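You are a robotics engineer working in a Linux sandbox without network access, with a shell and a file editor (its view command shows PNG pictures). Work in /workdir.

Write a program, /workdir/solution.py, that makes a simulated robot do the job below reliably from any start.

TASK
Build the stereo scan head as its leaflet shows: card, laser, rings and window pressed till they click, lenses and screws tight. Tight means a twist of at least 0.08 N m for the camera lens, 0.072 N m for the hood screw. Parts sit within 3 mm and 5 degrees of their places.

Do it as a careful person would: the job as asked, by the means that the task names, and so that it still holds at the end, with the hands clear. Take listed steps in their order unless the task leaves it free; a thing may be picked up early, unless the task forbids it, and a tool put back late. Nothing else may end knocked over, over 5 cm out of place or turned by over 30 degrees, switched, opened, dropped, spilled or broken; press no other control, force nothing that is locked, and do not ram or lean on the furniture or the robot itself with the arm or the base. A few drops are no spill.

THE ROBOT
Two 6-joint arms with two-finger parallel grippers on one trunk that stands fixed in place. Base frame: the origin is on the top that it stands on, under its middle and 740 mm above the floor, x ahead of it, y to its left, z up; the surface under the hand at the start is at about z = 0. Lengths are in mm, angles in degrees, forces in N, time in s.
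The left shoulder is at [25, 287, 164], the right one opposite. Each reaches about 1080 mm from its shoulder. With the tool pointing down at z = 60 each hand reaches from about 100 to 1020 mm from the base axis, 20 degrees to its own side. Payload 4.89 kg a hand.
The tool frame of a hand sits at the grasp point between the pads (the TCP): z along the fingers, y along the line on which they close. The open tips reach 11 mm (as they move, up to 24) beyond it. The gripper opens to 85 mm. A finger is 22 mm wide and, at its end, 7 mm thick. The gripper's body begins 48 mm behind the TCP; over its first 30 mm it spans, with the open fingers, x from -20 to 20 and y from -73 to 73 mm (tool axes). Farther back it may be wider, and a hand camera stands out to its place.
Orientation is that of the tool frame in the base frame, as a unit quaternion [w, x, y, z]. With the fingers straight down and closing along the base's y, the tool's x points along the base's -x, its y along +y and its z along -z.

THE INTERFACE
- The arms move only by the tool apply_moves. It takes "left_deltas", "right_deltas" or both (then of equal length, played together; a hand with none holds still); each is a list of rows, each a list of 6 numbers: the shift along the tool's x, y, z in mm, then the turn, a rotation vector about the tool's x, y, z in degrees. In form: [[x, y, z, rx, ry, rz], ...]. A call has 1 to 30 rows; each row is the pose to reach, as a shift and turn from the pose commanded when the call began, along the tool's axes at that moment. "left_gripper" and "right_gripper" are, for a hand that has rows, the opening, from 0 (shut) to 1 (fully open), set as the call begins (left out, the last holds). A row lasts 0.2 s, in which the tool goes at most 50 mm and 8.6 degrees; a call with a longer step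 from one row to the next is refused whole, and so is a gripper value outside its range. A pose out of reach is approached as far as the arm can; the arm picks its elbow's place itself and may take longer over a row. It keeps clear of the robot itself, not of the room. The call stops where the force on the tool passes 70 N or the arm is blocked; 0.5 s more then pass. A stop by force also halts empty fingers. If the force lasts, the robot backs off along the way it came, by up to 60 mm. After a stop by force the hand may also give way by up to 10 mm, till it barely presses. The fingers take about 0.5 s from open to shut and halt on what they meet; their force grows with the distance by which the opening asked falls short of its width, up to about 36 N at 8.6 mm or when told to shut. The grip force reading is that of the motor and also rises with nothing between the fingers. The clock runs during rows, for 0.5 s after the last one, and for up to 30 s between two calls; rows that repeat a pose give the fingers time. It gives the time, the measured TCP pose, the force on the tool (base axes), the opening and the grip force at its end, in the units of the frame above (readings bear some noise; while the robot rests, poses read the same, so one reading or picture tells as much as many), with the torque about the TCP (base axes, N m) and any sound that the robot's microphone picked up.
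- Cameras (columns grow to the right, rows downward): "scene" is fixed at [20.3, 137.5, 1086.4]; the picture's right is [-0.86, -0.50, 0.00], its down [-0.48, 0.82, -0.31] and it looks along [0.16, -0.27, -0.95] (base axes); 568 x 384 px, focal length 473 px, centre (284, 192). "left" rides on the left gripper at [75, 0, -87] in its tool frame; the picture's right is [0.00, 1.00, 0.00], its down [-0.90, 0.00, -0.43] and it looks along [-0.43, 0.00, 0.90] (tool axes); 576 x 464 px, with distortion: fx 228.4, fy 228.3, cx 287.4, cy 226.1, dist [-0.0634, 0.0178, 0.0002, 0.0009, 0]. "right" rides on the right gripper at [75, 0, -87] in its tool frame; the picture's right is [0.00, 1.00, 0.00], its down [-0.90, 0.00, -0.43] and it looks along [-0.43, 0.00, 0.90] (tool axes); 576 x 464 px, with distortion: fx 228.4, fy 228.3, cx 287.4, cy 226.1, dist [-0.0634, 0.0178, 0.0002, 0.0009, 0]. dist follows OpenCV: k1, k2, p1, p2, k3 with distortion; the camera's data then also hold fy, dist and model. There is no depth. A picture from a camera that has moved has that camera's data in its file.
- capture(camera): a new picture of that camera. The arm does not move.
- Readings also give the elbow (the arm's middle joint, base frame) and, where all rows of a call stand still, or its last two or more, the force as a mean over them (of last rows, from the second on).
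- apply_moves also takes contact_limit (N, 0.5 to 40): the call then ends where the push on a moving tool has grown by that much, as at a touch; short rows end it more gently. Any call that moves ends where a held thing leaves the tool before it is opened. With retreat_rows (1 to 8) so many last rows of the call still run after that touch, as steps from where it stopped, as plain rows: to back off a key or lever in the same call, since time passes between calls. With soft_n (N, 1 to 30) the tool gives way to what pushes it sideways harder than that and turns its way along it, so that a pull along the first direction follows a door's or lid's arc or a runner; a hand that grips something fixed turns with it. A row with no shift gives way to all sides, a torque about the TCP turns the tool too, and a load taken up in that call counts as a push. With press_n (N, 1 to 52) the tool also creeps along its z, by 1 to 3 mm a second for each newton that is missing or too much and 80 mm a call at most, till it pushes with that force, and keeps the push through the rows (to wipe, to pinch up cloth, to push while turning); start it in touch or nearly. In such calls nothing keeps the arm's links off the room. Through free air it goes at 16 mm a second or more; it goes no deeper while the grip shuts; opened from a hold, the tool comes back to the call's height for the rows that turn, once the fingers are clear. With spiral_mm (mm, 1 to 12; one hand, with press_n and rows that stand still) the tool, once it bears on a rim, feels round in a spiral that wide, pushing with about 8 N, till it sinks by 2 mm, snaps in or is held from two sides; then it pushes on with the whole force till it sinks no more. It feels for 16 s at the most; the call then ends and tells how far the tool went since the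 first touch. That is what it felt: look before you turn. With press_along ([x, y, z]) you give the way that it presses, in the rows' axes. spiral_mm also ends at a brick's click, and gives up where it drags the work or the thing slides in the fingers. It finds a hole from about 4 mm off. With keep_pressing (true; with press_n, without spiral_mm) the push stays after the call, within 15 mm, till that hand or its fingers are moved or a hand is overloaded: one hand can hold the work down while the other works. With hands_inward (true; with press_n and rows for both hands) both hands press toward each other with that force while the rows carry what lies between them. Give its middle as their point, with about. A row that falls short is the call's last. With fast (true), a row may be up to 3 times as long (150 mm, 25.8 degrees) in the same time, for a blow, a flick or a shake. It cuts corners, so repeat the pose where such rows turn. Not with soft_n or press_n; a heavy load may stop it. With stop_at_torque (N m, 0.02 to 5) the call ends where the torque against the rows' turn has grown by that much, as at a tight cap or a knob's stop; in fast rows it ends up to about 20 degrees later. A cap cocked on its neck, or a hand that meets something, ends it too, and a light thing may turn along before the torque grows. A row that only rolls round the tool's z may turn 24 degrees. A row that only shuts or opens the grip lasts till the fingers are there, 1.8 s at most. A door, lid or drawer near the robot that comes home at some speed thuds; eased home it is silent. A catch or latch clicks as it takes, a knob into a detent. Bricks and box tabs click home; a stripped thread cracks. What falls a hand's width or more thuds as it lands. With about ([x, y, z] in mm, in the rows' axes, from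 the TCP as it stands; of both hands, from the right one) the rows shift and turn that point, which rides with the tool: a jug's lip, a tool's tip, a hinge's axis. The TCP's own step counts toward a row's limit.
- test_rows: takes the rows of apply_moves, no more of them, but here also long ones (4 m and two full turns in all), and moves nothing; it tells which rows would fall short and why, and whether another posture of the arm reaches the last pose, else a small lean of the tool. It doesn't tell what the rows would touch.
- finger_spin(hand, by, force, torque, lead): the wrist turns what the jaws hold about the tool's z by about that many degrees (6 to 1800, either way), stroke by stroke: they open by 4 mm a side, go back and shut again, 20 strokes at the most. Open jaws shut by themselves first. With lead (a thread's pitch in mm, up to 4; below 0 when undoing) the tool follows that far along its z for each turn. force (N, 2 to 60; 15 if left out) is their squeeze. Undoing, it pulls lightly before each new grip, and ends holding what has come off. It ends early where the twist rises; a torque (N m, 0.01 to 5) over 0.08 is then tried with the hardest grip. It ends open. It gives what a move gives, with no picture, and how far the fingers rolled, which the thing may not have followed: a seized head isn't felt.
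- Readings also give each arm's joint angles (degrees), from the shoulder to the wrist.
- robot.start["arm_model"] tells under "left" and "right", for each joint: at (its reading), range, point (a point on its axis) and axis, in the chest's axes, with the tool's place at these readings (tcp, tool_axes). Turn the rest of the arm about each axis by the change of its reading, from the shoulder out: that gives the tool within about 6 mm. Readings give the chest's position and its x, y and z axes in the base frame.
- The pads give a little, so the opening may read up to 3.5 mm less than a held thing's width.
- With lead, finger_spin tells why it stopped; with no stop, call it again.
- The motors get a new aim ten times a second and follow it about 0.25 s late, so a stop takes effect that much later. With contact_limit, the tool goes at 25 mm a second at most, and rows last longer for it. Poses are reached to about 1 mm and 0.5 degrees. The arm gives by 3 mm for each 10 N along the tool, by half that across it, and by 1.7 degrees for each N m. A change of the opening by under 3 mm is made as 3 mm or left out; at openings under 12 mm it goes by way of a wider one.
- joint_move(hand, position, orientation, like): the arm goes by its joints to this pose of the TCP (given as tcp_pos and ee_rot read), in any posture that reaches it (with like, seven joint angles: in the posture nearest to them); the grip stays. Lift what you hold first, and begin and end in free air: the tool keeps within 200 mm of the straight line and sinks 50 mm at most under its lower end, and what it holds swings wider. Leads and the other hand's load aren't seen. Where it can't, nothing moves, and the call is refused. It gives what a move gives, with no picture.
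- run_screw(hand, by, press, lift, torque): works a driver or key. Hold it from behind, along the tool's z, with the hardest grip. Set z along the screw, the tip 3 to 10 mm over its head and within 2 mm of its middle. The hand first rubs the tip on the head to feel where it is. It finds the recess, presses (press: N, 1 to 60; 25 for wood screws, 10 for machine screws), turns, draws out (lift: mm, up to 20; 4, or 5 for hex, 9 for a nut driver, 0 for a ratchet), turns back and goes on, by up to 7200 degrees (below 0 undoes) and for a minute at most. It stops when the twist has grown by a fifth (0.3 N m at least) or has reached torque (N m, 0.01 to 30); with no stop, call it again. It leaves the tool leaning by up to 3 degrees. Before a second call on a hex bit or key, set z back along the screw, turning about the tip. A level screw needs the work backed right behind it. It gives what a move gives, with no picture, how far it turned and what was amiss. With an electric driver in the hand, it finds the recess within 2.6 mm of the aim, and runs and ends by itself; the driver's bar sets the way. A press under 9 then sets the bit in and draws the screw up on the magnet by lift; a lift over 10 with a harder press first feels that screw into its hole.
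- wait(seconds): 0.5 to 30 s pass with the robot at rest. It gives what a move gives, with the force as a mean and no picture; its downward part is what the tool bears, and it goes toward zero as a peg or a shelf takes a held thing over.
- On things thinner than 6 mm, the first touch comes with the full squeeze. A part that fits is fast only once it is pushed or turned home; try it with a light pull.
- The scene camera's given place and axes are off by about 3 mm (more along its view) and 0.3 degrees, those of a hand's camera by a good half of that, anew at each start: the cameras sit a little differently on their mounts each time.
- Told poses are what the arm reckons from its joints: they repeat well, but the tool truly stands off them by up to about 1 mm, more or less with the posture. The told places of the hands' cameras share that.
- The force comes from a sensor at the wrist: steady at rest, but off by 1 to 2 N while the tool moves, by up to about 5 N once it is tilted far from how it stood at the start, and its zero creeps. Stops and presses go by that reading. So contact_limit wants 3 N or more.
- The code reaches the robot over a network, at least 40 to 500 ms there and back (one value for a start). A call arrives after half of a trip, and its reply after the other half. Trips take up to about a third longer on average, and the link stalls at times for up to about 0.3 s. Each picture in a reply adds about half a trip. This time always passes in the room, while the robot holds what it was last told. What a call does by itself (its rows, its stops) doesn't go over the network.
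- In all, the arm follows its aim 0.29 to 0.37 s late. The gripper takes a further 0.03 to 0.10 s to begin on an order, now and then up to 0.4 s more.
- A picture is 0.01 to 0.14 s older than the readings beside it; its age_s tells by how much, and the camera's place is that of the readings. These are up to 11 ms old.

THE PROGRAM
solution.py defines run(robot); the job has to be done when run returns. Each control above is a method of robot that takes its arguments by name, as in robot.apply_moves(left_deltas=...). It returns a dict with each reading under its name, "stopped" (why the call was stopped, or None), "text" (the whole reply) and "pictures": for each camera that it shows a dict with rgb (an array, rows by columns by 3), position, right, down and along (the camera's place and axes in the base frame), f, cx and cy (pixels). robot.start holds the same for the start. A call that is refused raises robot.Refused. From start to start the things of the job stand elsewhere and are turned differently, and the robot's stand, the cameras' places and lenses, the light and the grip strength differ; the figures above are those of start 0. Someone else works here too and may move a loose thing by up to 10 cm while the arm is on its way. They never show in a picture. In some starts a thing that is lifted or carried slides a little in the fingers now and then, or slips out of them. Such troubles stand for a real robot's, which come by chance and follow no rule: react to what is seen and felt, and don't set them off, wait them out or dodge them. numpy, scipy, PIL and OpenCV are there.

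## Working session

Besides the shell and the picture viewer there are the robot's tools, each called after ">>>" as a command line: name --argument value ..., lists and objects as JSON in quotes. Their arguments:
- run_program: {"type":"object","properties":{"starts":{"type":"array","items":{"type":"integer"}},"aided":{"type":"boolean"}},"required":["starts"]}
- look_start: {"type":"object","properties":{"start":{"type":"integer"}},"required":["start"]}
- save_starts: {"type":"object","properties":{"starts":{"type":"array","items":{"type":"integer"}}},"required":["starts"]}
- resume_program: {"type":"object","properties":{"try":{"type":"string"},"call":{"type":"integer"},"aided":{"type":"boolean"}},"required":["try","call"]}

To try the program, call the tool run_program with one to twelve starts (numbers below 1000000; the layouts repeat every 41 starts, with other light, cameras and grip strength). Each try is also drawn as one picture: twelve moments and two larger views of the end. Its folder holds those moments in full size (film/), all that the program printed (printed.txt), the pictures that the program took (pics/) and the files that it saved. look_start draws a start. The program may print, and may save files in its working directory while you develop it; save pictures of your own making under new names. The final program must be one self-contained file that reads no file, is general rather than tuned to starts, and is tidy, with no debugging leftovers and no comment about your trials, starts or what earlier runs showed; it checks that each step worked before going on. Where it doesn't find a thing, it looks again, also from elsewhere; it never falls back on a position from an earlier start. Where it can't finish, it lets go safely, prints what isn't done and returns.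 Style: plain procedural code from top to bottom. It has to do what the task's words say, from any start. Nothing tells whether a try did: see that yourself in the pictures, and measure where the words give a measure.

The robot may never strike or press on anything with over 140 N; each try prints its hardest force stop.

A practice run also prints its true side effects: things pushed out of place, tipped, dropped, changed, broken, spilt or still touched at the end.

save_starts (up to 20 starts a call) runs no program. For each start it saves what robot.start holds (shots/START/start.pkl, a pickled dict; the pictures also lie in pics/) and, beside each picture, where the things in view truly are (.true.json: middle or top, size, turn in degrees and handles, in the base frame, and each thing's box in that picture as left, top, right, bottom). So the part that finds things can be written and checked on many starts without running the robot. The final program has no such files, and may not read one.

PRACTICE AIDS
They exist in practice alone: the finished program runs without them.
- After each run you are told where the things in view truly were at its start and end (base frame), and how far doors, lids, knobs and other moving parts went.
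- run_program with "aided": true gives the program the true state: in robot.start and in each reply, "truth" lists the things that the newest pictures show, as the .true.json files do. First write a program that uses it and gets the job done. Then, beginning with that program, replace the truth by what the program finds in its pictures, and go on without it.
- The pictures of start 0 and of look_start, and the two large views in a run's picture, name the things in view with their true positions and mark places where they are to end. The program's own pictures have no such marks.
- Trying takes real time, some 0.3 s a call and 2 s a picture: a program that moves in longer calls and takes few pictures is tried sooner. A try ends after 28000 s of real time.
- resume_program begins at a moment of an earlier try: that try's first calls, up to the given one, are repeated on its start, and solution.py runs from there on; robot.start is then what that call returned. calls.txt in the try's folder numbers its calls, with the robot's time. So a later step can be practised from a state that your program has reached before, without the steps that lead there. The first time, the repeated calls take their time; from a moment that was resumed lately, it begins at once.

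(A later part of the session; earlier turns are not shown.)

```bash
cd /workdir; cat src/g_survey.py src/h_grips.py
```

```text
# ---------------------------------------------------------------- taking stock

BENCH, MIDDLE = (-40, 660, -560, 360), np.array([320.0, -80.0, 0.0])
EASIEST_FIRST = "chassis hood holder driver card module laser window ring lens sink screw".split()
# Where each hand's camera looks the bench over: x, y, z and its lean towards the far side.
OUTLOOKS = {"left": [(290, 150, 390, 35), (380, 200, 300, 0), (380, 0, 300, 0), (240, 0, 300, 0),
                     (110, 0, 300, 0), (100, 200, 300, 0), (240, 200, 300, 0)],
            "right": [(290, -300, 390, 35), (380, -380, 300, 0), (380, -190, 300, 0), (240, -190, 300, 0),
                      (100, -190, 300, 0), (240, -380, 300, 0)]}


def survey(robot, scatter):
    """Pairs of pictures from all over the bench, taken up to scatter (mm) beside the outlooks."""
    pairs = []
    for hand in HANDS:
        set_grip(robot, hand, 9)
        for x, y, z, lean in OUTLOOKS[hand]:
            first = fingers_down((x, y, z) + chance.uniform(-scatter, scatter, 3) * (1, 1, 0), 0) @ turn(y=-lean) @ shift(-75, 0, 87)
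            second = first @ shift(y=45 if hand == "right" else -45)
            if room(hand, [first, second], 9) > 10:
                travel(robot, hand, first)
                pairs.append([snap(robot, hand)])
                glide(robot, hand, second, 200)
                pairs[-1].append(snap(robot, hand))
        park(robot, hand)
    return pairs


def viewpoints(hand, point, height, count):
    """Free poses that show the point to the hand's camera, from headings as far apart as may be."""
    poses = [fingers_down((point[0], point[1], height), yaw) @ shift(x=-30) for yaw in range(-180, 180, 20)]
    poses = [pose for pose in poses if room(hand, [pose], opening(hand), held[hand]) > 15]
    poses.sort(key=lambda pose: solve_arm(hand, pose)[5])
    if len(poses) > count:
        poses = [poses[int((i + 0.5) * len(poses) / count)] for i in range(count)]
    return poses[::-1] if joints(hand)[5] > 0 else poses


def calibrate(robot, hand, targets, shots):
    """Find how the camera sits on its mount, by looking at one thing from all sides."""
    for target in targets:
        poses = viewpoints(hand, target["pose"][:3, 3], 95, 4)
        if len(poses) < 4 or np.ptp([solve_arm(hand, pose)[5] for pose in poses]) < 120:
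            continue
        views = best_shots([shot for shot in shots if shot["hand"] == hand], target["pose"][:3, 3], 3)
        for pose in poses:
            travel(robot, hand, pose)
            views.append(snap(robot, hand))
        _, share, _ = fit(MODELS[target["kind"]], target["pose"], views, (4, 4, 0, 0, 0, 2),
                          reaches=(10, 7, 4, 3, 2, 2), calibrate=True)
        note("calibrated", hand, target["kind"], round(share, 2), untwist(mount[hand]))
        if share > 0.45:
            return
        mount[hand] = np.eye(4)


def rests_of(kind):
    """The ways in which a thing may be lying: only one that has been dropped or put down is not as usual."""
    return MODELS[kind]["rests"][:None if kind in bench["upset"] else 1]


def recognise(kind, shots, zone, doubt=0.0):
    """Add the things of this kind that the pictures show and that are not yet accounted for."""
    model, others = MODELS[kind], standing()
    found = sightings(kind, shots, zone, rests_of(kind), others)
    if kind == "card":
        found = [sighting for sighting in found if sighting["pose"][2, 2] < 0.9] + cards_in_holder(shots)
    for sighting in found:
        spots = carry(sighting["pose"], balls_of(model)[:, :3])
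        if sighting["pose"][2, 2] != model["rests"][0][2, 2]:
            sighting["score"] *= 0.93
        if clutter_distance(spots * (1, 1, 0) + 78 * UP).min() < 12:
            sighting["score"] *= 0.6
        if sum(name == kind and np.linalg.norm(spots.mean(0) - spot) < 18 for name, spot in bench["mirages"]) > 1:
            sighting["score"] = 0.0
    for sighting in sorted(found, key=lambda sighting: -sighting["score"]):
        wanted = model["count"] > sum(thing["kind"] == kind for thing in things)
        beside = [other for other in standing() if (kind, other["kind"]) != ("card", "holder")]
        if wanted and sighting["score"] > model.get("sure", 0.6) - doubt and not covered(core_of(sighting), beside):
            note("found", kind, sighting["score"], sighting["pose"][:3, 3], sighting["pose"][:3, 2])
            things.append(sighting)


def core_of(thing):
    """Points along the middle of a thing."""
    model = MODELS[thing["kind"]]
    return carry(thing["pose"], (balls_of(model)[:, :3] + middle_of(model)) / 2)


def cards_in_holder(shots):
    """The ways in which the card may stand in the holder's slot, with their scores."""
    found = []
    for holder in [thing for thing in things if thing["kind"] == "holder"]:
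        views = best_shots(shots, holder["pose"][:3, 3], *MODELS["card"]["views"])
        for first, second in itertools.product((0, 180), repeat=2) if views else ():
            pose = holder["pose"] @ turn(z=first) @ shift(0, -24.6, 4) @ turn(z=second)
            sighting = judge(MODELS["card"], pose, views, screens_of([holder]))
            found.append(dict(sighting, kind="card", state="loose", pose=pose, holder=holder))
    return found


def take_stock(robot):
    """Look the whole bench over: find the head, the loose things and whatever else stands about."""
    first_time = bench["clutter"] is None
    pairs = survey(robot, 0 if first_time else 45)
    shots = [shot for pair in pairs for shot in pair if shot["tool"][2, 2] < -0.95]
    things[:] = [thing for thing in things if thing["state"] != "loose" or thing.get("misfit") and not thing.get("astray")]
    bench.update(points=np.vstack([depth_points(*pair) for pair in pairs]), fixtures=[])
    if first_time:
        map_clutter()
        targets = []
        for kind in ("chassis", "ring"):
            found = sightings(kind, shots[::2], BENCH, MODELS[kind]["rests"][:1])
            targets += sorted(found, key=lambda sighting: -sighting["share"])[:MODELS[kind]["count"]]
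        for hand in HANDS:
            calibrate(robot, hand, [target for target in targets if target["share"] > 0.4], shots)
        bench["points"] = np.vstack([depth_points(*pair) for pair in pairs])
    elif fitted():
        find_head(best_shots(shots, head_pose()[:3, 3], 6))
    map_clutter()
    for doubt, kind in itertools.product((0.0, 0.13), EASIEST_FIRST):
        if MODELS[kind]["count"] > sum(thing["kind"] == kind for thing in things):
            recognise(kind, shots, BENCH, doubt)
    map_clutter()


def look_round(robot, point, count=3):
    """Pictures of the bench round a point, by the hand that gets the better views of it."""
    options = []
    for hand, pull in itertools.product(HANDS, (0.0, 0.25, 0.5)):
        poses = viewpoints(hand, point + pull * (MIDDLE - point), 170, count)
        merit = len(poses) - 4 * pull - 0.8 * (held[hand] is not None) - np.linalg.norm(tool(hand)[:3, 3] - point) / 2000
        options.append((merit, hand, poses))
    _, hand, poses = max(options, key=lambda option: option[0])
    if held[hand] is None:
        set_grip(robot, hand, 9)
    shots = []
    for pose in poses:
        travel(robot, hand, pose)
        shots.append(snap(robot, hand))
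    return shots


def seek(robot, thing):
    """A thing is not where it was: look for it round its last place."""
    kind, point = thing["kind"], carry(thing["pose"], middle_of(MODELS[thing["kind"]]))
    shots = look_round(robot, point * (1, 1, 0))
    forget(thing)
    if fitted() and np.linalg.norm(head_pose()[:3, 3] - point) < 200:
        track_head(shots)
    zone = (point[0] - 240, point[0] + 240, point[1] - 240, point[1] + 240)
    if kind == "card":
        things[:] = [other for other in things if other["kind"] != "holder"]
        recognise("holder", shots, zone)
    recognise(kind, shots, zone)
    map_clutter()


# ---------------------------------------------------------------- keeping track of the head

EDGED = ("chassis", "sink", "laser", "module", "hood", "ring")     # the parts whose edges mark the head


def fitted():
    return sorted([thing for thing in things if thing["state"] == "fitted"], key=lambda thing: thing["rank"])


def head_pose():
    return fitted()[0]["pose"]


def add_to_head(thing, seat):
    """Count the thing as part of the head, and rebuild the model of what the head looks like."""
    thing.update(pose=head_pose() @ seat if fitted() else thing["pose"], rank=thing.get("rank", len(fitted())))
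    thing.update(state="fitted", seat=seat)
    parts, kinds = fitted(), [part["kind"] for part in fitted()]
    model = {"solids": [], "marks": [], "body": None if "hood" in kinds else "grey"}
    for part in parts[kinds.index("hood") if "hood" in kinds else 0:]:
        place = part["seat"][:3, 3]
        model["marks"] = [mark for mark in model["marks"] if np.linalg.norm((mark["middle"] - place)[:2]) > 1]
        for key in ("solids", "marks"):
            model[key] += [dict(solid, middle=solid["middle"] + place, edged=solid["edged"] and part["kind"] in EDGED)
                           for solid in MODELS[part["kind"]].get(key, ())]
    if "hood" in kinds:
        model["solids"][0] = block(234, 58, 0, LEDGE + HOOD_TOP, "light", corner=2)
    MODELS["head"] = model


def track_head(shots, guesses=()):
    """Follow the head by its edges, from its last pose or the guesses. Tells whether it was there."""
    results = []
    for guess in [head_pose(), *guesses]:
        pose, share, count = fit(MODELS["head"], guess, shots, (3, 3, 0, 0, 0, 2), reaches=(7, 4, 2.5, 2),
                                 screens=shots[0]["load"] if len(shots) == 1 else ())
        results.append((share * (count > 60) + 0.06 * (not results), pose))
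        if results[-1][0] > 0.9:
            break
    share, pose = max(results, key=lambda result: result[0])
    note("head", share, len(results), count, untwist(inverse(head_pose()) @ pose))
    if share > 0.6:
        for part in fitted():
            part["pose"] = pose @ part["seat"]
    return share > 0.6


def find_head(shots):
    """Search the pictures for the head, within a hand's length of its last pose and turned any way."""
    model, (x, y), yaw = MODELS["head"], head_pose()[:2, 3], heading(head_pose()[:3, 0])
    offsets, best = np.arange(-110, 111, 10), []
    for swing in range(0, 360, 8):
        places = np.array(list(itertools.product(x + offsets, y + offsets, [yaw + swing])))
        scores = likeness(model, at_rest(places, shift()), shots[:3], 0.3)
        best.append((scores.max(), *places[scores.argmax()]))
    guesses = [climb(model, shift(), np.array(place[1:]), shots[:3], (3.0, 1.0), True)[0] for place in sorted(best)[-4:]]
    return track_head(shots, [guess @ turn(z=flip) for guess in guesses[::-1] for flip in (0, 180)])


def see_head(robot, shot):
    """Update the head's pose from this picture; if it is not there, look for it."""
    nearby = [head_pose() @ shift(x, y) for x, y in ((5, 0), (-5, 0), (0, 6), (0, -6), (11, 0), (-11, 0))]
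    if not track_head([shot], nearby):
        if not find_head(look_round(robot, head_pose()[:3, 3])):
            raise Trouble("the head is not where it was")
        map_clutter()


# ---------------------------------------------------------------- choosing grips

# How a part is held for fitting: the height of the finger tips on it, its width between them, how far that
# lies off its middle, and the step between the headings of the hand that suit it.
GRIPS = {"chassis": (7, 50, 0, 180), "card": (17, 5.6, -2, 180), "sink": (16, 25, 0, 90), "laser": (20, 20, 0, 15),
         "module": (14, 28.6, 0, 90), "hood": (18, 58, 0, 180), "screw": (21, 9, 0, 15), "lens": (27, 27, 0, 15),
         "ring": (1.5, 52, 0, 15), "window": (3, 26, 0, 15)}
# How a lying part is held across its axis: where along it, its width there, and the tips' height over the bench.
SIDE_GRIPS = {"laser": (4, 20, 4), "lens": (10, 24.8, 5), "screw": (5, 5, 0), "sink": (8, 25, 4),
              "module": (8, 28.6, 4), "window": (3, 26, 4)}
STAND_OFF = 50.0


def height_of(kind):
    return max(solid["middle"][2] + solid["half"][2] for solid in MODELS[kind]["solids"])


def top_grip(kind, yaw, along=0.0):
    """The tool's pose, in the part's frame, that holds it for fitting."""
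    tip, width, offset, _ = GRIPS[kind]
    return shift(along, offset, tip + tip_reach(width)) @ turn(z=yaw) @ turn(y=180)


def pinch(point, yaw, width, lean, bite):
    """A leaning tool pose whose lowest finger corners are bite below the point that they pinch."""
    slope, side = np.tan(np.radians(abs(lean))) + 1e-6, np.sign(lean)
    offset = (min(bite / slope, 22 * np.hypot(1, slope) - bite * slope) - bite * slope) / 2
    corner = fingers_down(point - bite * UP, yaw) @ shift(x=-side * offset) @ turn(y=lean)
    return corner @ shift(side * 11, 0, -tip_reach(width))


def holds_on(thing):
    """Where the fingers can pinch a thing as it lies: point, heading, width, bite, and how awkward that is."""
    kind, pose = thing["kind"], thing["pose"]
    tip, width, offset, step = GRIPS[kind]
    length = height_of(kind)
    turns = [heading(pose[:3, 0]) + yaw for yaw in range(0, 360, step)]
    if pose[2, 2] > 0.9:
        bite = min(8.0, (length - tip) / 2)
        return [(carry(pose, (along, offset, tip + bite)), yaw, width, bite, abs(along) / 10)
                for along in ((0, -35, 35) if kind in ("hood", "chassis") else (0,)) for yaw in turns]
    along, width, tip = SIDE_GRIPS.get(kind, (0, width, 0))
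    if pose[2, 2] < -0.9:
        return [(carry(pose, (0, 0, min(length / 2, 10))), yaw, width, 4.0, 0) for yaw in turns]
    point, middle, yaw = carry(pose, (0, 0, along)), carry(pose, (0, 0, length / 2)), heading(pose[:3, 2])
    return [hold for flip in (0, 180) for hold in ((point, yaw + flip, width, point[2] - tip, flip / 60),
                                                   (middle, yaw + flip + 90, length, middle[2] - min(tip, 2), 16))]


def bench_grips(thing):
    """The ways to take hold of a thing as it lies: the tool's pose, the width, and how awkward that is."""
    holds = holds_on(thing)
    slanting = itertools.product((-20, 20, -40, 40), holds[::3 if len(holds) > 12 else 1])
    return [(pinch(point, yaw, width, lean, bite), width, awkward + (lean != 0) * 3 + abs(lean) / 6)
            for lean, (point, yaw, width, bite, awkward) in [*[(0, hold) for hold in holds], *slanting]]


def comfort(hand, pose):
    """From 0 at a joint's limit to 1 where all joints are well inside their ranges."""
    posture = solve_arm(hand, pose)
    return ramp(np.minimum(posture - JOINT_LOW, JOINT_HIGH - posture).min(), 0, 20)


def fitting_poses(hand, kind, seat, grasp):
    """Merits and tool poses, the best first, in which the hand can set a part, held like this, into its seat."""
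    options = []
    if grasp[2, 2] > -0.9:
        return options
    for yaw in range(0, 360, MODELS[kind].get("period", 360) or 15):
        pose = head_pose() @ seat @ turn(z=yaw) @ inverse(grasp)
        free = room(hand, [shift(z=rise) @ pose for rise in (1.5, 25, STAND_OFF + 30)], GRIPS[kind][1] + 6)
        if free > 0.3:
            options.append((min(free, 8) + 3 * comfort(hand, pose), pose))
    return sorted(options, key=lambda option: -option[0])


def turning_room(hand, kind, seat):
    """How far the hand can roll either way round a threaded part in its seat, and its pose midway."""
    rolls, free = np.arange(-160, 161, 5), True
    started = [thing for thing in things if thing["state"] == "started"]
    for rise in (STAND_OFF + 30, 25, 1.5):
        postures = [solve_arm(hand, shift(z=rise) @ head_pose() @ seat @ top_grip(kind, yaw)) for yaw in (0, 180)]
        postures = np.array([np.r_[posture[:5], roll] for posture in postures if posture is not None for roll in rolls])
        if not len(postures):
            return 0, None
        free &= clearance(hand, postures[:len(rolls)], GRIPS[kind][1] + 11, None, started, None) > 0.3
    runs = ndimage.label(free)[0]
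    if not runs.any():
        return 0, None
    longest = rolls[runs == np.bincount(runs)[1:].argmax() + 1]
    pose = place_arm(hand, np.r_[postures[0, :5], longest.mean()])[0][0]
    return min(np.ptp(longest) / 2, 35 if kind == "screw" else 90), shift(z=-rise) @ pose


def can_fit(hand, kind, seat):
    return any(fitting_poses(hand, kind, seat, inverse(top_grip(kind, yaw))) for yaw in (0, 90, 180, 270)
               if yaw % GRIPS[kind][3] == 0 and yaw < max(MODELS[kind].get("period", 360), 1))


def grasp_of(thing, pose):
    """The thing's pose in the frame of a tool that takes it at pose; a round thing counts as squarely held."""
    grasp = inverse(pose) @ thing["pose"]
    if MODELS[thing["kind"]].get("period") == 0 and grasp[2, 2] < -0.9:
        grasp = grasp @ turn(z=heading(grasp[1, :3]) - 90)
    return grasp


def misses_with(hand, grasp):
    return sum(side == hand and np.abs(untwist(inverse(tried) @ grasp)).max() < 10 for side, tried in bench["misses"])


def ways_to_take(thing, seat=None):
    """The free grips on a thing, the best first. Those that lead to its seat sooner count for more."""
    kind, ways, fits = thing["kind"], [], {}
    able = {hand: seat is not None and can_fit(hand, kind, seat) for hand in HANDS}
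    for hand, (pose, width, awkward) in itertools.product(HANDS, bench_grips(thing)):
        if solve_arm(hand, pose) is None or awkward > 5 and any(way["direct"] for way in ways):
            continue
        grasp = grasp_of(thing, pose)
        path = [pose @ shift(z=-back) for back in (0, 12, 25, STAND_OFF)]
        for margin in (16, 8):
            free = room(hand, path, width + margin, skip=[thing])
            if free > 1.5:
                break
        if free <= 1.5:
            continue
        merit = min(free, 8) + margin / 2 - awkward + 3 * comfort(hand, pose) - 14 * misses_with(hand, grasp)
        merit -= np.abs(solve_arm(hand, pose) - joints(hand)).max() / 90
        key = (hand, *np.round(grasp[:3].ravel(), 1) + 0.0)
        if able[hand] and grasp[2, 2] < -0.99 and key not in fits:
            fits[key] = fitting_poses(hand, kind, seat, grasp)
        passable = able[OTHER[hand]] and thing["pose"][2, 2] < 0.9 and awkward < 4
        merit += 30 + fits[key][0][0] if fits.get(key) else 15 * passable
        ways.append({"merit": merit, "hand": hand, "pose": pose, "width": width, "opening": width + margin,
                     "direct": bool(fits.get(key)), "ready": bool(fits.get(key)) or passable})
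    return sorted(ways, key=lambda way: -way["merit"])


def rough_ways(thing):
    """Slanting, off-centre grips that get a thing out of a tight spot, the best first."""
    dice, holds, ways = np.random.default_rng(0), holds_on(thing), []
    swivel = 0 if thing["kind"] in ("chassis", "hood", "card") else 35
    for hand in HANDS * 400:
        point, yaw, width, bite, _ = holds[dice.integers(len(holds))]
        skew, lean, aside = dice.uniform(-1, 1, 3) * (swivel, 45, 8)
        pose = pinch(carry(shift(*point) @ turn(z=yaw + skew), (aside, 0, 0)), yaw + skew, width, lean, bite)
        wide = min(width / np.cos(np.radians(skew)) + 22 * np.tan(np.radians(abs(skew))) + 8, 85)
        if room(hand, [pose @ shift(z=-STAND_OFF)], wide) > 3:
            free = room(hand, [pose @ shift(z=-back) for back in (0, 12, 25)], wide, skip=[thing])
            settled = shift(*point) @ turn(z=skew) @ shift(*-point) @ thing["pose"]
            merit = 2 * min(free, 5) - abs(skew) / 12 - abs(lean) / 15 - abs(aside) / 3
            merit -= 14 * misses_with(hand, grasp_of(thing, pose))
            if free > -4:
                ways.append({"merit": merit, "hand": hand, "pose": pose, "width": width, "opening": wide, "settled": settled})
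    return sorted(ways, key=lambda way: -way["merit"])


def free_spots(near):
    """Points on the middle of the bench, those with most room round them and nearest to a point first."""
    spots = np.mgrid[160:501:20, -400:141:20, 0:1].reshape(3, -1).T.astype(float)
    free = clutter_distance(spots + 8 * UP)
    for pose, solids in screens_of(standing()):
        for solid in solids:
            free = np.minimum(free, distance_to(solid, carry(inverse(pose), spots + 8 * UP)))
    merit = np.minimum(free, 60) - np.linalg.norm(spots[:, :2] - near[:2], axis=1) / 12
    return spots[np.argsort(-merit)]


def meeting(giver, seat):
    """Poses in which the giver shows its load and the other hand takes it for fitting, or None."""
    thing, taker = held[giver], OTHER[giver]
    kind, side, best = thing["kind"], 1 if taker == "left" else -1, (-np.inf, None)
    width, mine = GRIPS[kind][1] + 14, gripper_balls(thing["width"] + 12)
    grips = []
    for yaw in range(0, 360, 90):
        grip = top_grip(kind, yaw + heading(thing["grasp"][1, :3]) * (GRIPS[kind][3] < 90))
        theirs = gripper_balls(width)
        apart = gaps(carry(thing["grasp"] @ grip, theirs[:, :3]), theirs[:, 3], mine[:, :3], mine[:, 3])
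        if apart > 1.5 and abs((thing["grasp"] @ grip)[1, 1]) < 0.5 and fitting_poses(taker, kind, seat, inverse(grip)):
            grips.append(grip)
    for spot, height in itertools.product(free_spots(MIDDLE + (0, 80, 0))[:40:8], (100, 140, 190)):
        for swing, rise, spin, grip in itertools.product((0, -30, 30, -60, 60), (45, 20, 0), range(0, 360, 45), grips):
            part = shift(*spot + height * UP) @ turn(z=side * 90 + swing) @ turn(y=90 - rise) @ turn(z=spin)
            shown, taking = part @ inverse(thing["grasp"]), part @ grip
            shown_back, taking_back = shown @ shift(z=-STAND_OFF), taking @ shift(z=-STAND_OFF)
            postures = [*map(solve_arm, (giver, taker) * 2, (shown, taking, shown_back, taking_back))]
            if any(posture is None for posture in postures):
                continue
            merit = 10 * min(comfort(giver, shown), comfort(taker, taking)) - 6 * max(shown[2, 2], taking[2, 2])
            merit -= (np.abs(postures[0] - joints(giver)).max() + abs(postures[1][5])) / 90
            if merit > best[0] and room(giver, [shown, shown_back], thing["width"] + 12, thing) > 18:
                arms = [arm_balls(hand, posture, 40) for hand, posture in zip((giver, taker), postures)]
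                apart = min(gaps(one[0][:, :one[2]], one[1][:one[2]], two[0][0], two[1])[0] for one, two in (arms, arms[::-1]))
                if apart > 30 and room(taker, [taking, taking_back], width) > 18:
                    best = (merit, (shown, grip))
        if best[1]:
            break
    return best[1]
```

```bash
cd /workdir; cat src/i_handling.py; cat src/k_job.py
```

```text
# ---------------------------------------------------------------- taking things and putting them down

def look_closely(thing, shot):
    """Correct a loose thing's pose from a close picture. Tells whether it is there."""
    kind, pose = thing["kind"], thing["pose"]
    model, others = MODELS[kind], standing(thing)
    middle, guesses = carry(pose, middle_of(model)), [pose]
    if "holder" in thing:
        there = look_closely(thing["holder"], shot)
        found = cards_in_holder([shot]) if there else [{"score": 0}]
    else:
        if kind in ("chassis", "hood", "holder"):
            guesses = [pose @ shift(x=along) @ turn(z=flip) for along in (0, -5, 5) for flip in (0, 180)]
        elif abs(pose[2, 2]) < 0.9:
            guesses.append(shift(*middle) @ turn(z=180) @ shift(*-middle) @ pose)
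        found = [judge(model, guess, [shot], screens_of(others)) for guess in guesses]
        if kind not in ("chassis", "hood", "holder"):
            zone = (middle[0] - 45, middle[0] + 45, middle[1] - 45, middle[1] + 45)
            rest = min(model["rests"], key=lambda rest: np.linalg.norm(rest[2, :3] - pose[2, :3]))
            found += sightings(kind, [shot], zone, [rest], others)
    trust = 0.12 if kind in ("chassis", "hood") else 0.02
    best = max(found, key=lambda sighting: sighting["score"] + trust * (sighting is found[0]))
    note("close", kind, np.array([sighting["score"] for sighting in found]), best.get("alike"), untwist(inverse(pose) @ best.get("pose", pose)))
    if best["score"] < model.get("sure", 0.6) - 0.1:
        return False
    thing["pose"] = best["pose"]
    if kind == "sink" and pose[2, 2] > 0.9:
        along_x, along_y = ribbing(thing["pose"], shot)
        note("ribs", along_x, along_y)
        thing["pose"] = thing["pose"] @ turn(z=90 * (along_x > along_y))
    return True


def shut_on(robot, hand, width, leeway=2.0):
    """Close the fingers. Tells whether they met something of that width."""
    set_grip(robot, hand, 0)
    if opening(hand) > width + 2:
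        play(robot, hand, [aim[hand]] * 2)
    return max(width - 1.5 - leeway, 2) < opening(hand) < width + leeway


def release(robot, hand, margin):
    """Open the fingers by a margin. Returns the thing they held, with its last pose."""
    thing = held[hand]
    thing.update(pose=pose_of(thing), state="loose")
    held[hand] = None
    set_grip(robot, hand, opening(hand) + margin)
    return thing


def approach(robot, thing, seat):
    """Bring a hand over a thing and look at it. Returns the way to take it, or None if it isn't there."""
    for attempt in range(4):
        ways = ways_to_take(thing, seat) or rough_ways(thing)
        if not ways:
            raise Trouble(f"there is no room to take the {thing['kind']}")
        way = ways[0]
        if attempt:
            near = [other for other in ways if other["hand"] == hand and other["merit"] > way["merit"] - 6
                    and np.abs(untwist(inverse(hover) @ other["pose"]) - (0, 0, STAND_OFF, 0, 0, 0)).max() < 9]
            if near:
                return near[0]
        hand, hover = way["hand"], way["pose"] @ shift(z=-STAND_OFF)
        note("way", thing["kind"], hand, way["merit"], way.get("direct", "rough"), way["opening"], angle_between(hover[:3, 2], -UP))
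        set_grip(robot, hand, way["opening"])
        travel(robot, hand, hover)
        if not look_closely(thing, snap(robot, hand)):
            return None
    raise Trouble(f"the {thing['kind']} does not keep still")


def take(robot, thing, way):
    """Lower the hand over a thing, grip it and lift it. After a rough grip it has to be taken afresh."""
    hand, pose, rough = way["hand"], way["pose"], "settled" in way
    if abs(opening(hand) - way["opening"]) > 3:
        set_grip(robot, hand, way["opening"])
    glide(robot, hand, pose @ shift(z=-STAND_OFF + 8))
    glide(robot, hand, pose @ shift(z=-5), 40, contact_limit=5)
    if np.linalg.norm(tool(hand)[:3, 3] - pose[:3, 3]) < 7:
        glide(robot, hand, pose @ shift(z=4 if way["width"] < 5.5 else 0.3), 7, contact_limit=3)
    short = (inverse(tool(hand)) @ pose)[2, 3]
    note("short", short)
    if short > 2.5 or not shut_on(robot, hand, way["width"], 6 if rough else 2):
        set_grip(robot, hand, way["opening"])
        glide(robot, hand, pose @ shift(z=-STAND_OFF), 60)
        bench["misses"].append((hand, grasp_of(thing, pose)))
        raise Trouble(f"the {hand} hand missed the {thing['kind']}")
    thing.update(pose=way.get("settled", thing["pose"]), misfit=rough or thing.get("misfit"))
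    thing.update(grasp=grasp_of(thing, pose @ shift(*(inverse(pose) @ tool(hand))[:3, 3] * (1, 0, 1))),
                 ground=pose @ grasp_of(thing, pose), state="held", width=opening(hand))
    thing.pop("holder", None)
    held[hand] = thing
    glide(robot, hand, pose @ shift(z=-STAND_OFF), 60)


def fetch(robot, thing, seat=None):
    """Pick a loose thing up, or else find out where it has gone."""
    way = None if thing.get("astray") else approach(robot, thing, seat)
    if way is None:
        bench["mirages"].append((thing["kind"], core_of(thing).mean(0)))
        seek(robot, thing)
    else:
        take(robot, thing, way)


def lay_down(robot, hand, pose):
    """Set the thing in this hand down on the bench, at pose."""
    thing = held[hand]
    goal = pose @ inverse(thing["grasp"])
    travel(robot, hand, shift(z=STAND_OFF + 5) @ goal)
    glide(robot, hand, shift(z=14) @ goal, 60, contact_limit=5)
    glide(robot, hand, shift(z=-2) @ goal, 12, contact_limit=3)
    release(robot, hand, 14)
    thing.update(pose=pose, misfit=False)
    bench["upset"].add(thing["kind"])
    glide(robot, hand, aim[hand] @ shift(z=-STAND_OFF), 60)


def places_for(hand, swings):
    """Free poses on the bench for the thing in this hand, lying as it last did; the nearest first."""
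    thing = held[hand]
    middle = carry(thing["ground"], middle_of(MODELS[thing["kind"]])) * (1, 1, 0)
    for spot, swing in itertools.product(free_spots(middle)[:160], swings):
        pose = shift(*spot) @ turn(z=swing) @ shift(*-middle) @ thing["ground"]
        goal = pose @ inverse(thing["grasp"])
        if room(hand, [goal, goal @ shift(z=-STAND_OFF), shift(z=STAND_OFF) @ goal], thing["width"] + 14) > 4:
            balls = balls_of(MODELS[thing["kind"]])
            points = carry(pose, balls[:, :3])
            free = [distance_to(solid, carry(inverse(place), points)) for place, solids in screens_of(standing()) for solid in solids]
            if (np.min([clutter_distance(points), *free], 0) - balls[:, 3]).min() > 10:
                yield pose


def put_aside(robot, hand, suits=lambda pose: True):
    """Put the thing in this hand down, if possible in a pose that suits."""
    places = places_for(hand, (0, -30, 30, -60, 60, -90, 90, 180))
    first = next(places, None)
    if first is None:
        raise Trouble(f"there is no free place for the {held[hand]['kind']}")
    lay_down(robot, hand, next(filter(suits, itertools.chain([first], itertools.islice(places, 120))), first))


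def hand_over(robot, giver, shown, grip):
    """Pass the thing to the other hand, which takes it by its top."""
    thing, taker = held[giver], OTHER[giver]
    width = GRIPS[thing["kind"]][1]
    set_grip(robot, taker, width + 14)
    travel(robot, giver, shown)
    travel(robot, taker, pose_of(thing) @ grip @ shift(z=-STAND_OFF), alone=False)
    pose = pose_of(thing) @ grip
    glide(robot, taker, pose @ shift(z=-22), 80)
    glide(robot, taker, pose, 25, contact_limit=5)
    note("handover", untwist(inverse(pose) @ tool(taker)))
    if np.linalg.norm(tool(taker)[:3, 3] - pose[:3, 3]) > 2.5 or not shut_on(robot, taker, width):
        set_grip(robot, taker, width + 14)
        glide(robot, taker, pose @ shift(z=-STAND_OFF), 80)
        thing["misfit"] = True
        raise Trouble(f"the {taker} hand missed the {thing['kind']}")
    lag = (inverse(tool(taker)) @ pose_of(thing) @ grip)[:3, 3] * (1, 0, 1)
    release(robot, giver, 12)
    held[taker] = thing
    thing.update(state="held", width=opening(taker), ground=shift(*pose[:2, 3]), misfit=thing["kind"] == "sink",
                 grasp=shift(*lag) @ grasp_of(dict(thing, pose=inverse(grip)), shift()))
    glide(robot, giver, aim[giver] @ shift(z=-STAND_OFF), 60)


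# ---------------------------------------------------------------- the job

# The leaflet's steps after the chassis: each part and its seat, in the chassis's frame.
STEPS = [("card", shift(0, SLOT_Y, LEDGE)), ("sink", shift(*SINK_AT, LEDGE)), ("laser", shift(*LASER_AT, LEDGE)),
         *[("module", shift(side * CAMERA_X, 0, LEDGE)) for side in (1, -1)], ("hood", shift(z=LEDGE)),
         *[("screw", shift(side * SCREW_X, 0, ROOF - 22)) for side in (1, -1)],
         *[("lens", shift(side * CAMERA_X, 0, 37.5)) for side in (1, -1)],
         *[("ring", shift(side * CAMERA_X, 0, ROOF)) for side in (1, -1)], ("window", shift(*LASER_AT, ROOF))]


def loose(kind):
    return [thing for thing in things if thing["kind"] == kind and thing["state"] == "loose"]


def within_reach(pose):
    """Whether each step could be done by some hand, were the chassis at this pose."""
    kept = things[:]
    things[:] = [thing for thing in standing() if thing["kind"] != "chassis"]
    things.append({"kind": "chassis", "state": "fitted", "rank": 0, "pose": pose})
    for rank, (kind, seat) in enumerate(STEPS, 1):
        things[:] = [thing for thing in things if thing["kind"] != kind or thing["state"] != "loose"]
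        able = any(can_fit(hand, kind, seat) for hand in HANDS)
        able = able and (kind not in TWIST or max(turning_room(hand, kind, seat)[0] for hand in HANDS) >= 25)
        things.append({"kind": kind, "state": "fitted", "rank": rank, "pose": pose @ seat})
        if not able:
            break
    things[:] = kept
    return able


def set_up_chassis(robot):
    """Do the next thing that leaves the chassis standing where the head can be built on it."""
    hand = next((hand for hand in HANDS if held[hand] is not None), None)
    if hand is not None:
        held[hand]["moved"] = True
        put_aside(robot, hand, within_reach)
    elif not loose("chassis"):
        take_stock(robot)
    else:
        chassis = loose("chassis")[0]
        if chassis.get("astray") or not look_closely(chassis, look_round(robot, chassis["pose"][:3, 3], 1)[0]):
            seek(robot, chassis)
        elif chassis.get("moved") or within_reach(chassis["pose"]) or not ways_to_take(chassis):
            add_to_head(chassis, shift())
        else:
            fetch(robot, chassis)


def advance(robot, kind, seat):
    """Do the next thing that brings a part of this kind into its seat."""
    hand = next((hand for hand in HANDS if held[hand] is not None), None)
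    thing = held.get(hand) or next((thing for thing in things if thing["state"] == "started"), None)
    if thing is None and not loose(kind):
        take_stock(robot)
    elif thing is None:
        merits = [max([way["merit"] for way in ways_to_take(thing, seat)], default=-99)
                  + 199 * bool(thing.get("misfit") or thing.get("astray")) for thing in loose(kind)]
        fetch(robot, loose(kind)[int(np.argmax(merits))], seat)
    elif hand is None:
        tighten(robot, thing, seat)
    elif not thing.get("misfit") and fitting_poses(hand, kind, seat, thing["grasp"]):
        fit_part(robot, hand, seat)
    elif not thing.get("misfit") and (poses := meeting(hand, seat)):
        hand_over(robot, hand, *poses)
    else:
        if not thing.get("misfit"):
            bench["misses"].append((hand, thing["grasp"]))
        put_aside(robot, hand, lambda pose: any(
            way["ready"] for way in ways_to_take(dict(thing, pose=pose, state="loose"), seat)))


def do_step(robot, kind, seat):
    """Work at one step till it is done, recovering from what goes wrong on the way. Tells whether it is."""
    done, troubles, bench["misses"] = len(fitted()), 0, []
    for _ in range(36):
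        try:
            if troubles >= 3 and not any(held.values()):
                troubles = 0
                take_stock(robot)
            elif kind == "chassis":
                set_up_chassis(robot)
            else:
                advance(robot, kind, seat)
        except (Trouble, robot.Refused) as trouble:
            troubles += 1
            print(f"{trouble}; trying again")
            note("TROUBLE", trouble)
        if len(fitted()) > done:
            return True
    return False


def start_up(robot):
    """Raise both hands, and count the far side of the bench as taken till it has been seen."""
    take_in(robot.start)
    bench["fixtures"] = [(np.eye(4), [block(400, 2000, 0, 265, x=720)])]
    for hand in HANDS:
        aim[hand] = tool(hand)
        glide(robot, hand, shift(z=max(345 - aim[hand][2, 3], 1)) @ aim[hand])


def clear_hands(robot):
    """Put down whatever is still held and take both hands out of the way."""
    for hand in HANDS:
        try:
            if held[hand] is not None:
                put_aside(robot, hand)
            park(robot, hand)
        except (Trouble, robot.Refused) as trouble:
            print(trouble)


def run(robot):
    start_up(robot)
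    steps = [("chassis", shift()), *STEPS]
    while steps and do_step(robot, *steps[0]):
        print(f"{steps.pop(0)[0]}: done")
    clear_hands(robot)
    print("not done: " + ", ".join(kind for kind, _ in steps) if steps else "The scan head is built.")
```

```bash
cd /workdir; cat src/j_fitting.py
```

```text
# ---------------------------------------------------------------- fitting a part

# How far above its seat a part enters the head, and how far above it stops if it lands on the rim of its hole.
ENTRIES = {"card": (8, 8), "sink": (8, 8), "laser": (8, 8), "module": (8, 8), "hood": (42, 8), "screw": (22, 22),
           "lens": (18, 12), "ring": (30, 6), "window": (6, 6)}
CLICKING = ("card", "laser", "ring", "window")
TWIST = {"screw": 0.11, "lens": 0.12}       # N m, with a reserve over what is asked


def clicked(since):
    return any(word in line for line in heard[since:] for word in ("snap", "click"))


def press(robot, hand, force):
    """Push along the tool with this force, then ease off again. Returns how far down that took the tool."""
    before = tool(hand)[2, 3]
    play(robot, hand, [aim[hand]] * (10 if force > 12 else 5), press_n=force)
    aim[hand] = tool(hand)
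    sunk = before - tool(hand)[2, 3]
    play(robot, hand, [aim[hand]] * (6 if force > 12 else 3), press_n=1.5)
    aim[hand] = tool(hand)
    return sunk


def line_up(robot, hand, goals, rise, asides=(0,)):
    """Bring the hand over the first of the poses that goals() gives, and look at the head.

    Returns that pose as the picture has corrected it, or None if there is none.
    """
    goal = None
    for _ in range(4):
        poses = goals()
        near = [pose for pose in poses if goal is not None and np.abs(untwist(inverse(goal) @ pose)).max() < 6]
        if near or not poses:
            return near[0] if near else None
        goal = poses[0]
        hovers = [shift(z=rise) @ goal @ shift(y=aside) for aside in asides]
        travel(robot, hand, max(hovers, key=lambda hover: min(room(hand, [hover], opening(hand), held[hand]), 12)))
        see_head(robot, snap(robot, hand))
    raise Trouble("the head does not keep still")


def next_spot(tries, rim):
    """Where the hole most likely is (x, y in the tool's axes), after these tries: spot, landing, height."""
    spots = np.mgrid[-4:4.1:0.2, -3:3.1:0.2].reshape(2, -1).T
    odds = (1 + ((spots / (2.0, 1.5)) ** 2).sum(1)) ** -4.0
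    for spot, landing, short in tries:
        aimed_at, hit = (np.exp(-(np.linalg.norm(spots - point, axis=1) / 0.6) ** 3) for point in (spot, landing))
        odds *= (1 - 0.3 * aimed_at) * (1 + 9 * hit if short < rim - 2.5 else 1 - 0.9 * hit)
    return spots[odds.argmax()]


def feel_way_in(robot, hand, goal, kind):
    """Lower the part; where it lands on a rim, lift it and try beside that spot. Tells whether it went in."""
    rim, tries = ENTRIES[kind][1] - 0.5, []
    lag = (tool(hand)[:3, 3] - aim[hand][:3, 3]) * (1, 1, 0)
    for count in range(20):
        spot = next_spot(tries, rim)
        target = shift(*-lag) @ goal @ shift(*spot) @ turn(z=(0, 0.4, -0.4)[count % 3] * (count > 5))
        raised = shift(z=(ENTRIES[kind][1] + 2) * (count > 0)) @ aim[hand]
        beside = shift(z=raised[2, 3] - target[2, 3]) @ target
        play(robot, hand, [*straight(aim[hand], raised, 30), beside, beside,
                           *straight(beside, shift(z=-3) @ target, 11)], contact_limit=3.5)
        lag += 0.4 * (tool(hand)[:3, 3] - target[:3, 3] - lag) * (1, 1, 0)
        landing, short = (inverse(goal) @ tool(hand))[:2, 3], tool(hand)[2, 3] - goal[2, 3]
        note("touch", short)
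        rim = max(rim, short)
        if short > 1.5 and kind not in TWIST:
            short -= press(robot, hand, 10)
        note("probe", spot, landing, short)
        if short < (11 if kind in TWIST else rim - 2):
            return True
        tries.append((spot, landing, short))
    return False


def insert(robot, hand, goal):
    """Take the part down into its seat, and press it home if it has to click."""
    thing, since = held[hand], len(heard)
    kind = thing["kind"]
    depth, rim = ENTRIES[kind]
    above = shift(z=depth + 16) @ goal
    if np.linalg.norm(tool(hand)[:3, 3] - above[:3, 3]) > 40:
        travel(robot, hand, shift(z=14) @ above)
    glide(robot, hand, above, 80, contact_limit=6)
    glide(robot, hand, shift(z=rim + 3) @ goal, 15, contact_limit=4)
    entered = feel_way_in(robot, hand, goal, kind)
    for force in (24, 32) if entered and kind in CLICKING else ():
        if not clicked(since):
            press(robot, hand, force)
            note("pressed", force, clicked(since), tool(hand)[2, 3] - goal[2, 3])
    if not clicked(since) and (kind in CLICKING or not entered):
        glide(robot, hand, shift(z=depth + 30) @ aim[hand], 30)
        thing["misfit"] = True
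        raise Trouble(f"the {kind} does not go in")


def feel_top(robot, hand, pose, top, width=0.0):
    """Set the finger tips down under pose. Returns by how much what they touch is higher than top."""
    level = frame((pose[0, 3], pose[1, 3], top + tip_reach(width)), pose[:3, :3])
    glide(robot, hand, shift(z=16) @ level, 80)
    set_grip(robot, hand, width)
    glide(robot, hand, shift(z=-7) @ level, 9, contact_limit=3)
    note("top", tool(hand)[2, 3] - level[2, 3])
    return tool(hand)[2, 3] - level[2, 3]


def fit_part(robot, hand, seat):
    """Set the part in this hand into its seat and check that it sits there; a threaded one is only started."""
    thing = held[hand]
    kind = thing["kind"]
    goal = line_up(robot, hand, lambda: [pose for _, pose in fitting_poses(hand, kind, seat, thing["grasp"])],
                   ENTRIES[kind][0] + (38 if seat[2, 3] < DECK and kind != "hood" else 28),
                   (115, -115, 80, -80, 0) if kind == "hood" else (0,))
    if goal is None:
        return
    insert(robot, hand, goal)
    release(robot, hand, 7)
    glide(robot, hand, shift(z=8) @ aim[hand], 40)
    excess = 0.0
    if kind not in (*TWIST, "ring"):
        top = carry(head_pose() @ seat, (-8, 0, HOOD_TOP) if kind == "hood" else (0, 0, height_of(kind)))
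        excess = feel_top(robot, hand, frame(top, goal[:3, :3]), top[2])
    if excess > 1.5:
        excess -= press(robot, hand, 20)
    glide(robot, hand, shift(z=STAND_OFF) @ aim[hand])
    note("fitted", kind, excess)
    thing["pose"] = shift(z=max(excess, 0)) @ head_pose() @ seat
    if abs(excess) > 2.5:
        thing["misfit"] = True
        raise Trouble(f"the {kind} does not sit as it should")
    if kind in TWIST:
        thing.update(state="started", hand=hand, rounds=0)
    else:
        add_to_head(thing, seat)
        see_head(robot, snap(robot, hand))


# ---------------------------------------------------------------- screwing a part in with the fingers

def roll(robot, hand, pose, angle, pause=0, **options):
    """After a pause of so many rows, roll the tool about its z to this angle from pose."""
    start = untwist(inverse(pose) @ aim[hand])[5]
    angles = [start] * pause + list(np.linspace(start, angle, int(abs(angle - start) / 23.5) + 2)[1:])
    play(robot, hand, [pose @ turn(z=angle) for angle in angles], **options)


def run_down(robot, hand, pose, half):
    """Spin a screw most of the way in with quick strokes; should it get stiff, the pads slip on it."""
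    for _ in range(int(2100 / (2 * half))):
        roll(robot, hand, pose, -half, 2, **{hand + "_gripper": 0.2})
        roll(robot, hand, pose, half, 2, **{hand + "_gripper": 0.0})
        if opening(hand) < 3:
            break
    set_grip(robot, hand, 16)


def stroke(robot, hand, pose, kind, start, by):
    """From this roll angle, turn the part on by so many degrees. Returns why that ended early, if it did."""
    roll(robot, hand, pose, start)
    reply = take_in(robot.finger_spin(hand=hand, by=float(by), torque=TWIST[kind], lead=0.01))
    aim[hand] = pose @ turn(z=untwist(inverse(pose) @ tool(hand))[5])
    if np.linalg.norm(tool(hand)[:3, 3] - pose[:3, 3]) > 0.9:
        play(robot, hand, [aim[hand]])
    note("spin", reply["stopped"], untwist(inverse(pose) @ tool(hand))) if reply["stopped"] else 0
    return reply["stopped"] or ""


def is_tight(stop):
    """Whether a stroke that ended for this reason met enough twist."""
    return "rose to the torque" in stop or any(float(twist) > 0.088 for twist in re.findall(r"([\d.]+) N m", stop))


def reach_round(robot, hand, over, kind):
    """Lower the fingers round a started part; by a screw they stay just clear of the hood. Returns the pose."""
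    if kind == "screw":
        feel_top(robot, hand, over, head_pose()[2, 3] + ROOF, 16)
        return frame((*over[:2, 3], tool(hand)[2, 3] + 0.5), over[:3, :3])
    glide(robot, hand, shift(z=22) @ over, 80)
    glide(robot, hand, over, 25, contact_limit=4)
    return aim[hand] if tool(hand)[2, 3] > over[2, 3] + 3 else over


def screw_in(robot, hand, over, half, thing):
    """Turn a part in till two strokes in a row meet the twist. Returns why the last one ended."""
    kind, stop, firm = thing["kind"], "", 0
    pose = reach_round(robot, hand, over, kind)
    if kind == "screw" and thing["rounds"] == 1:
        run_down(robot, hand, pose, half)
    for count in range(int(1500 / (2 * half)) + 3):
        if kind == "screw" and (stop or count == 0):
            pose = reach_round(robot, hand, over, kind)
        stop = stroke(robot, hand, pose, kind, *((-20, 40) if firm else (-half, 2 * half)))
        firm = firm + 1 if is_tight(stop) else 0
        if firm == 2 or "hold nothing" in stop:
            break
    note("strokes", count, half)
    return stop


def tighten(robot, thing, seat):
    """Screw a started part in, and check that it is tight and has gone right down."""
    kind = thing["kind"]
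    hand = max(HANDS, key=lambda hand: min(turning_room(hand, kind, seat)[0], 30) + 8 * (hand == thing["hand"]))
    if turning_room(hand, kind, seat)[0] < 10:
        raise Trouble(f"there is no room to turn the {kind}")
    set_grip(robot, hand, GRIPS[kind][1] + 9)
    over = line_up(robot, hand, lambda: [turning_room(hand, kind, seat)[1]], STAND_OFF)
    thing.update(pose=head_pose() @ seat, rounds=thing["rounds"] + 1)
    stop = screw_in(robot, hand, over, turning_room(hand, kind, seat)[0], thing)
    glide(robot, hand, shift(z=8) @ aim[hand], 40)
    excess = feel_top(robot, hand, over, carry(thing["pose"], (0, 0, height_of(kind)))[2])
    glide(robot, hand, shift(z=STAND_OFF) @ aim[hand])
    note("tightened", kind, stop, excess)
    if excess < -2.8:
        thing.update(state="loose", astray=True)
    elif excess > 2.2 and thing["rounds"] > 1:
        thing.update(state="loose", misfit=True, pose=shift(z=excess) @ thing["pose"])
    if not is_tight(stop) or not -2.8 <= excess < 1.8:
        raise Trouble(f"the {kind} is not tight")
    add_to_head(thing, seat)
    see_head(robot, snap(robot, hand))
```

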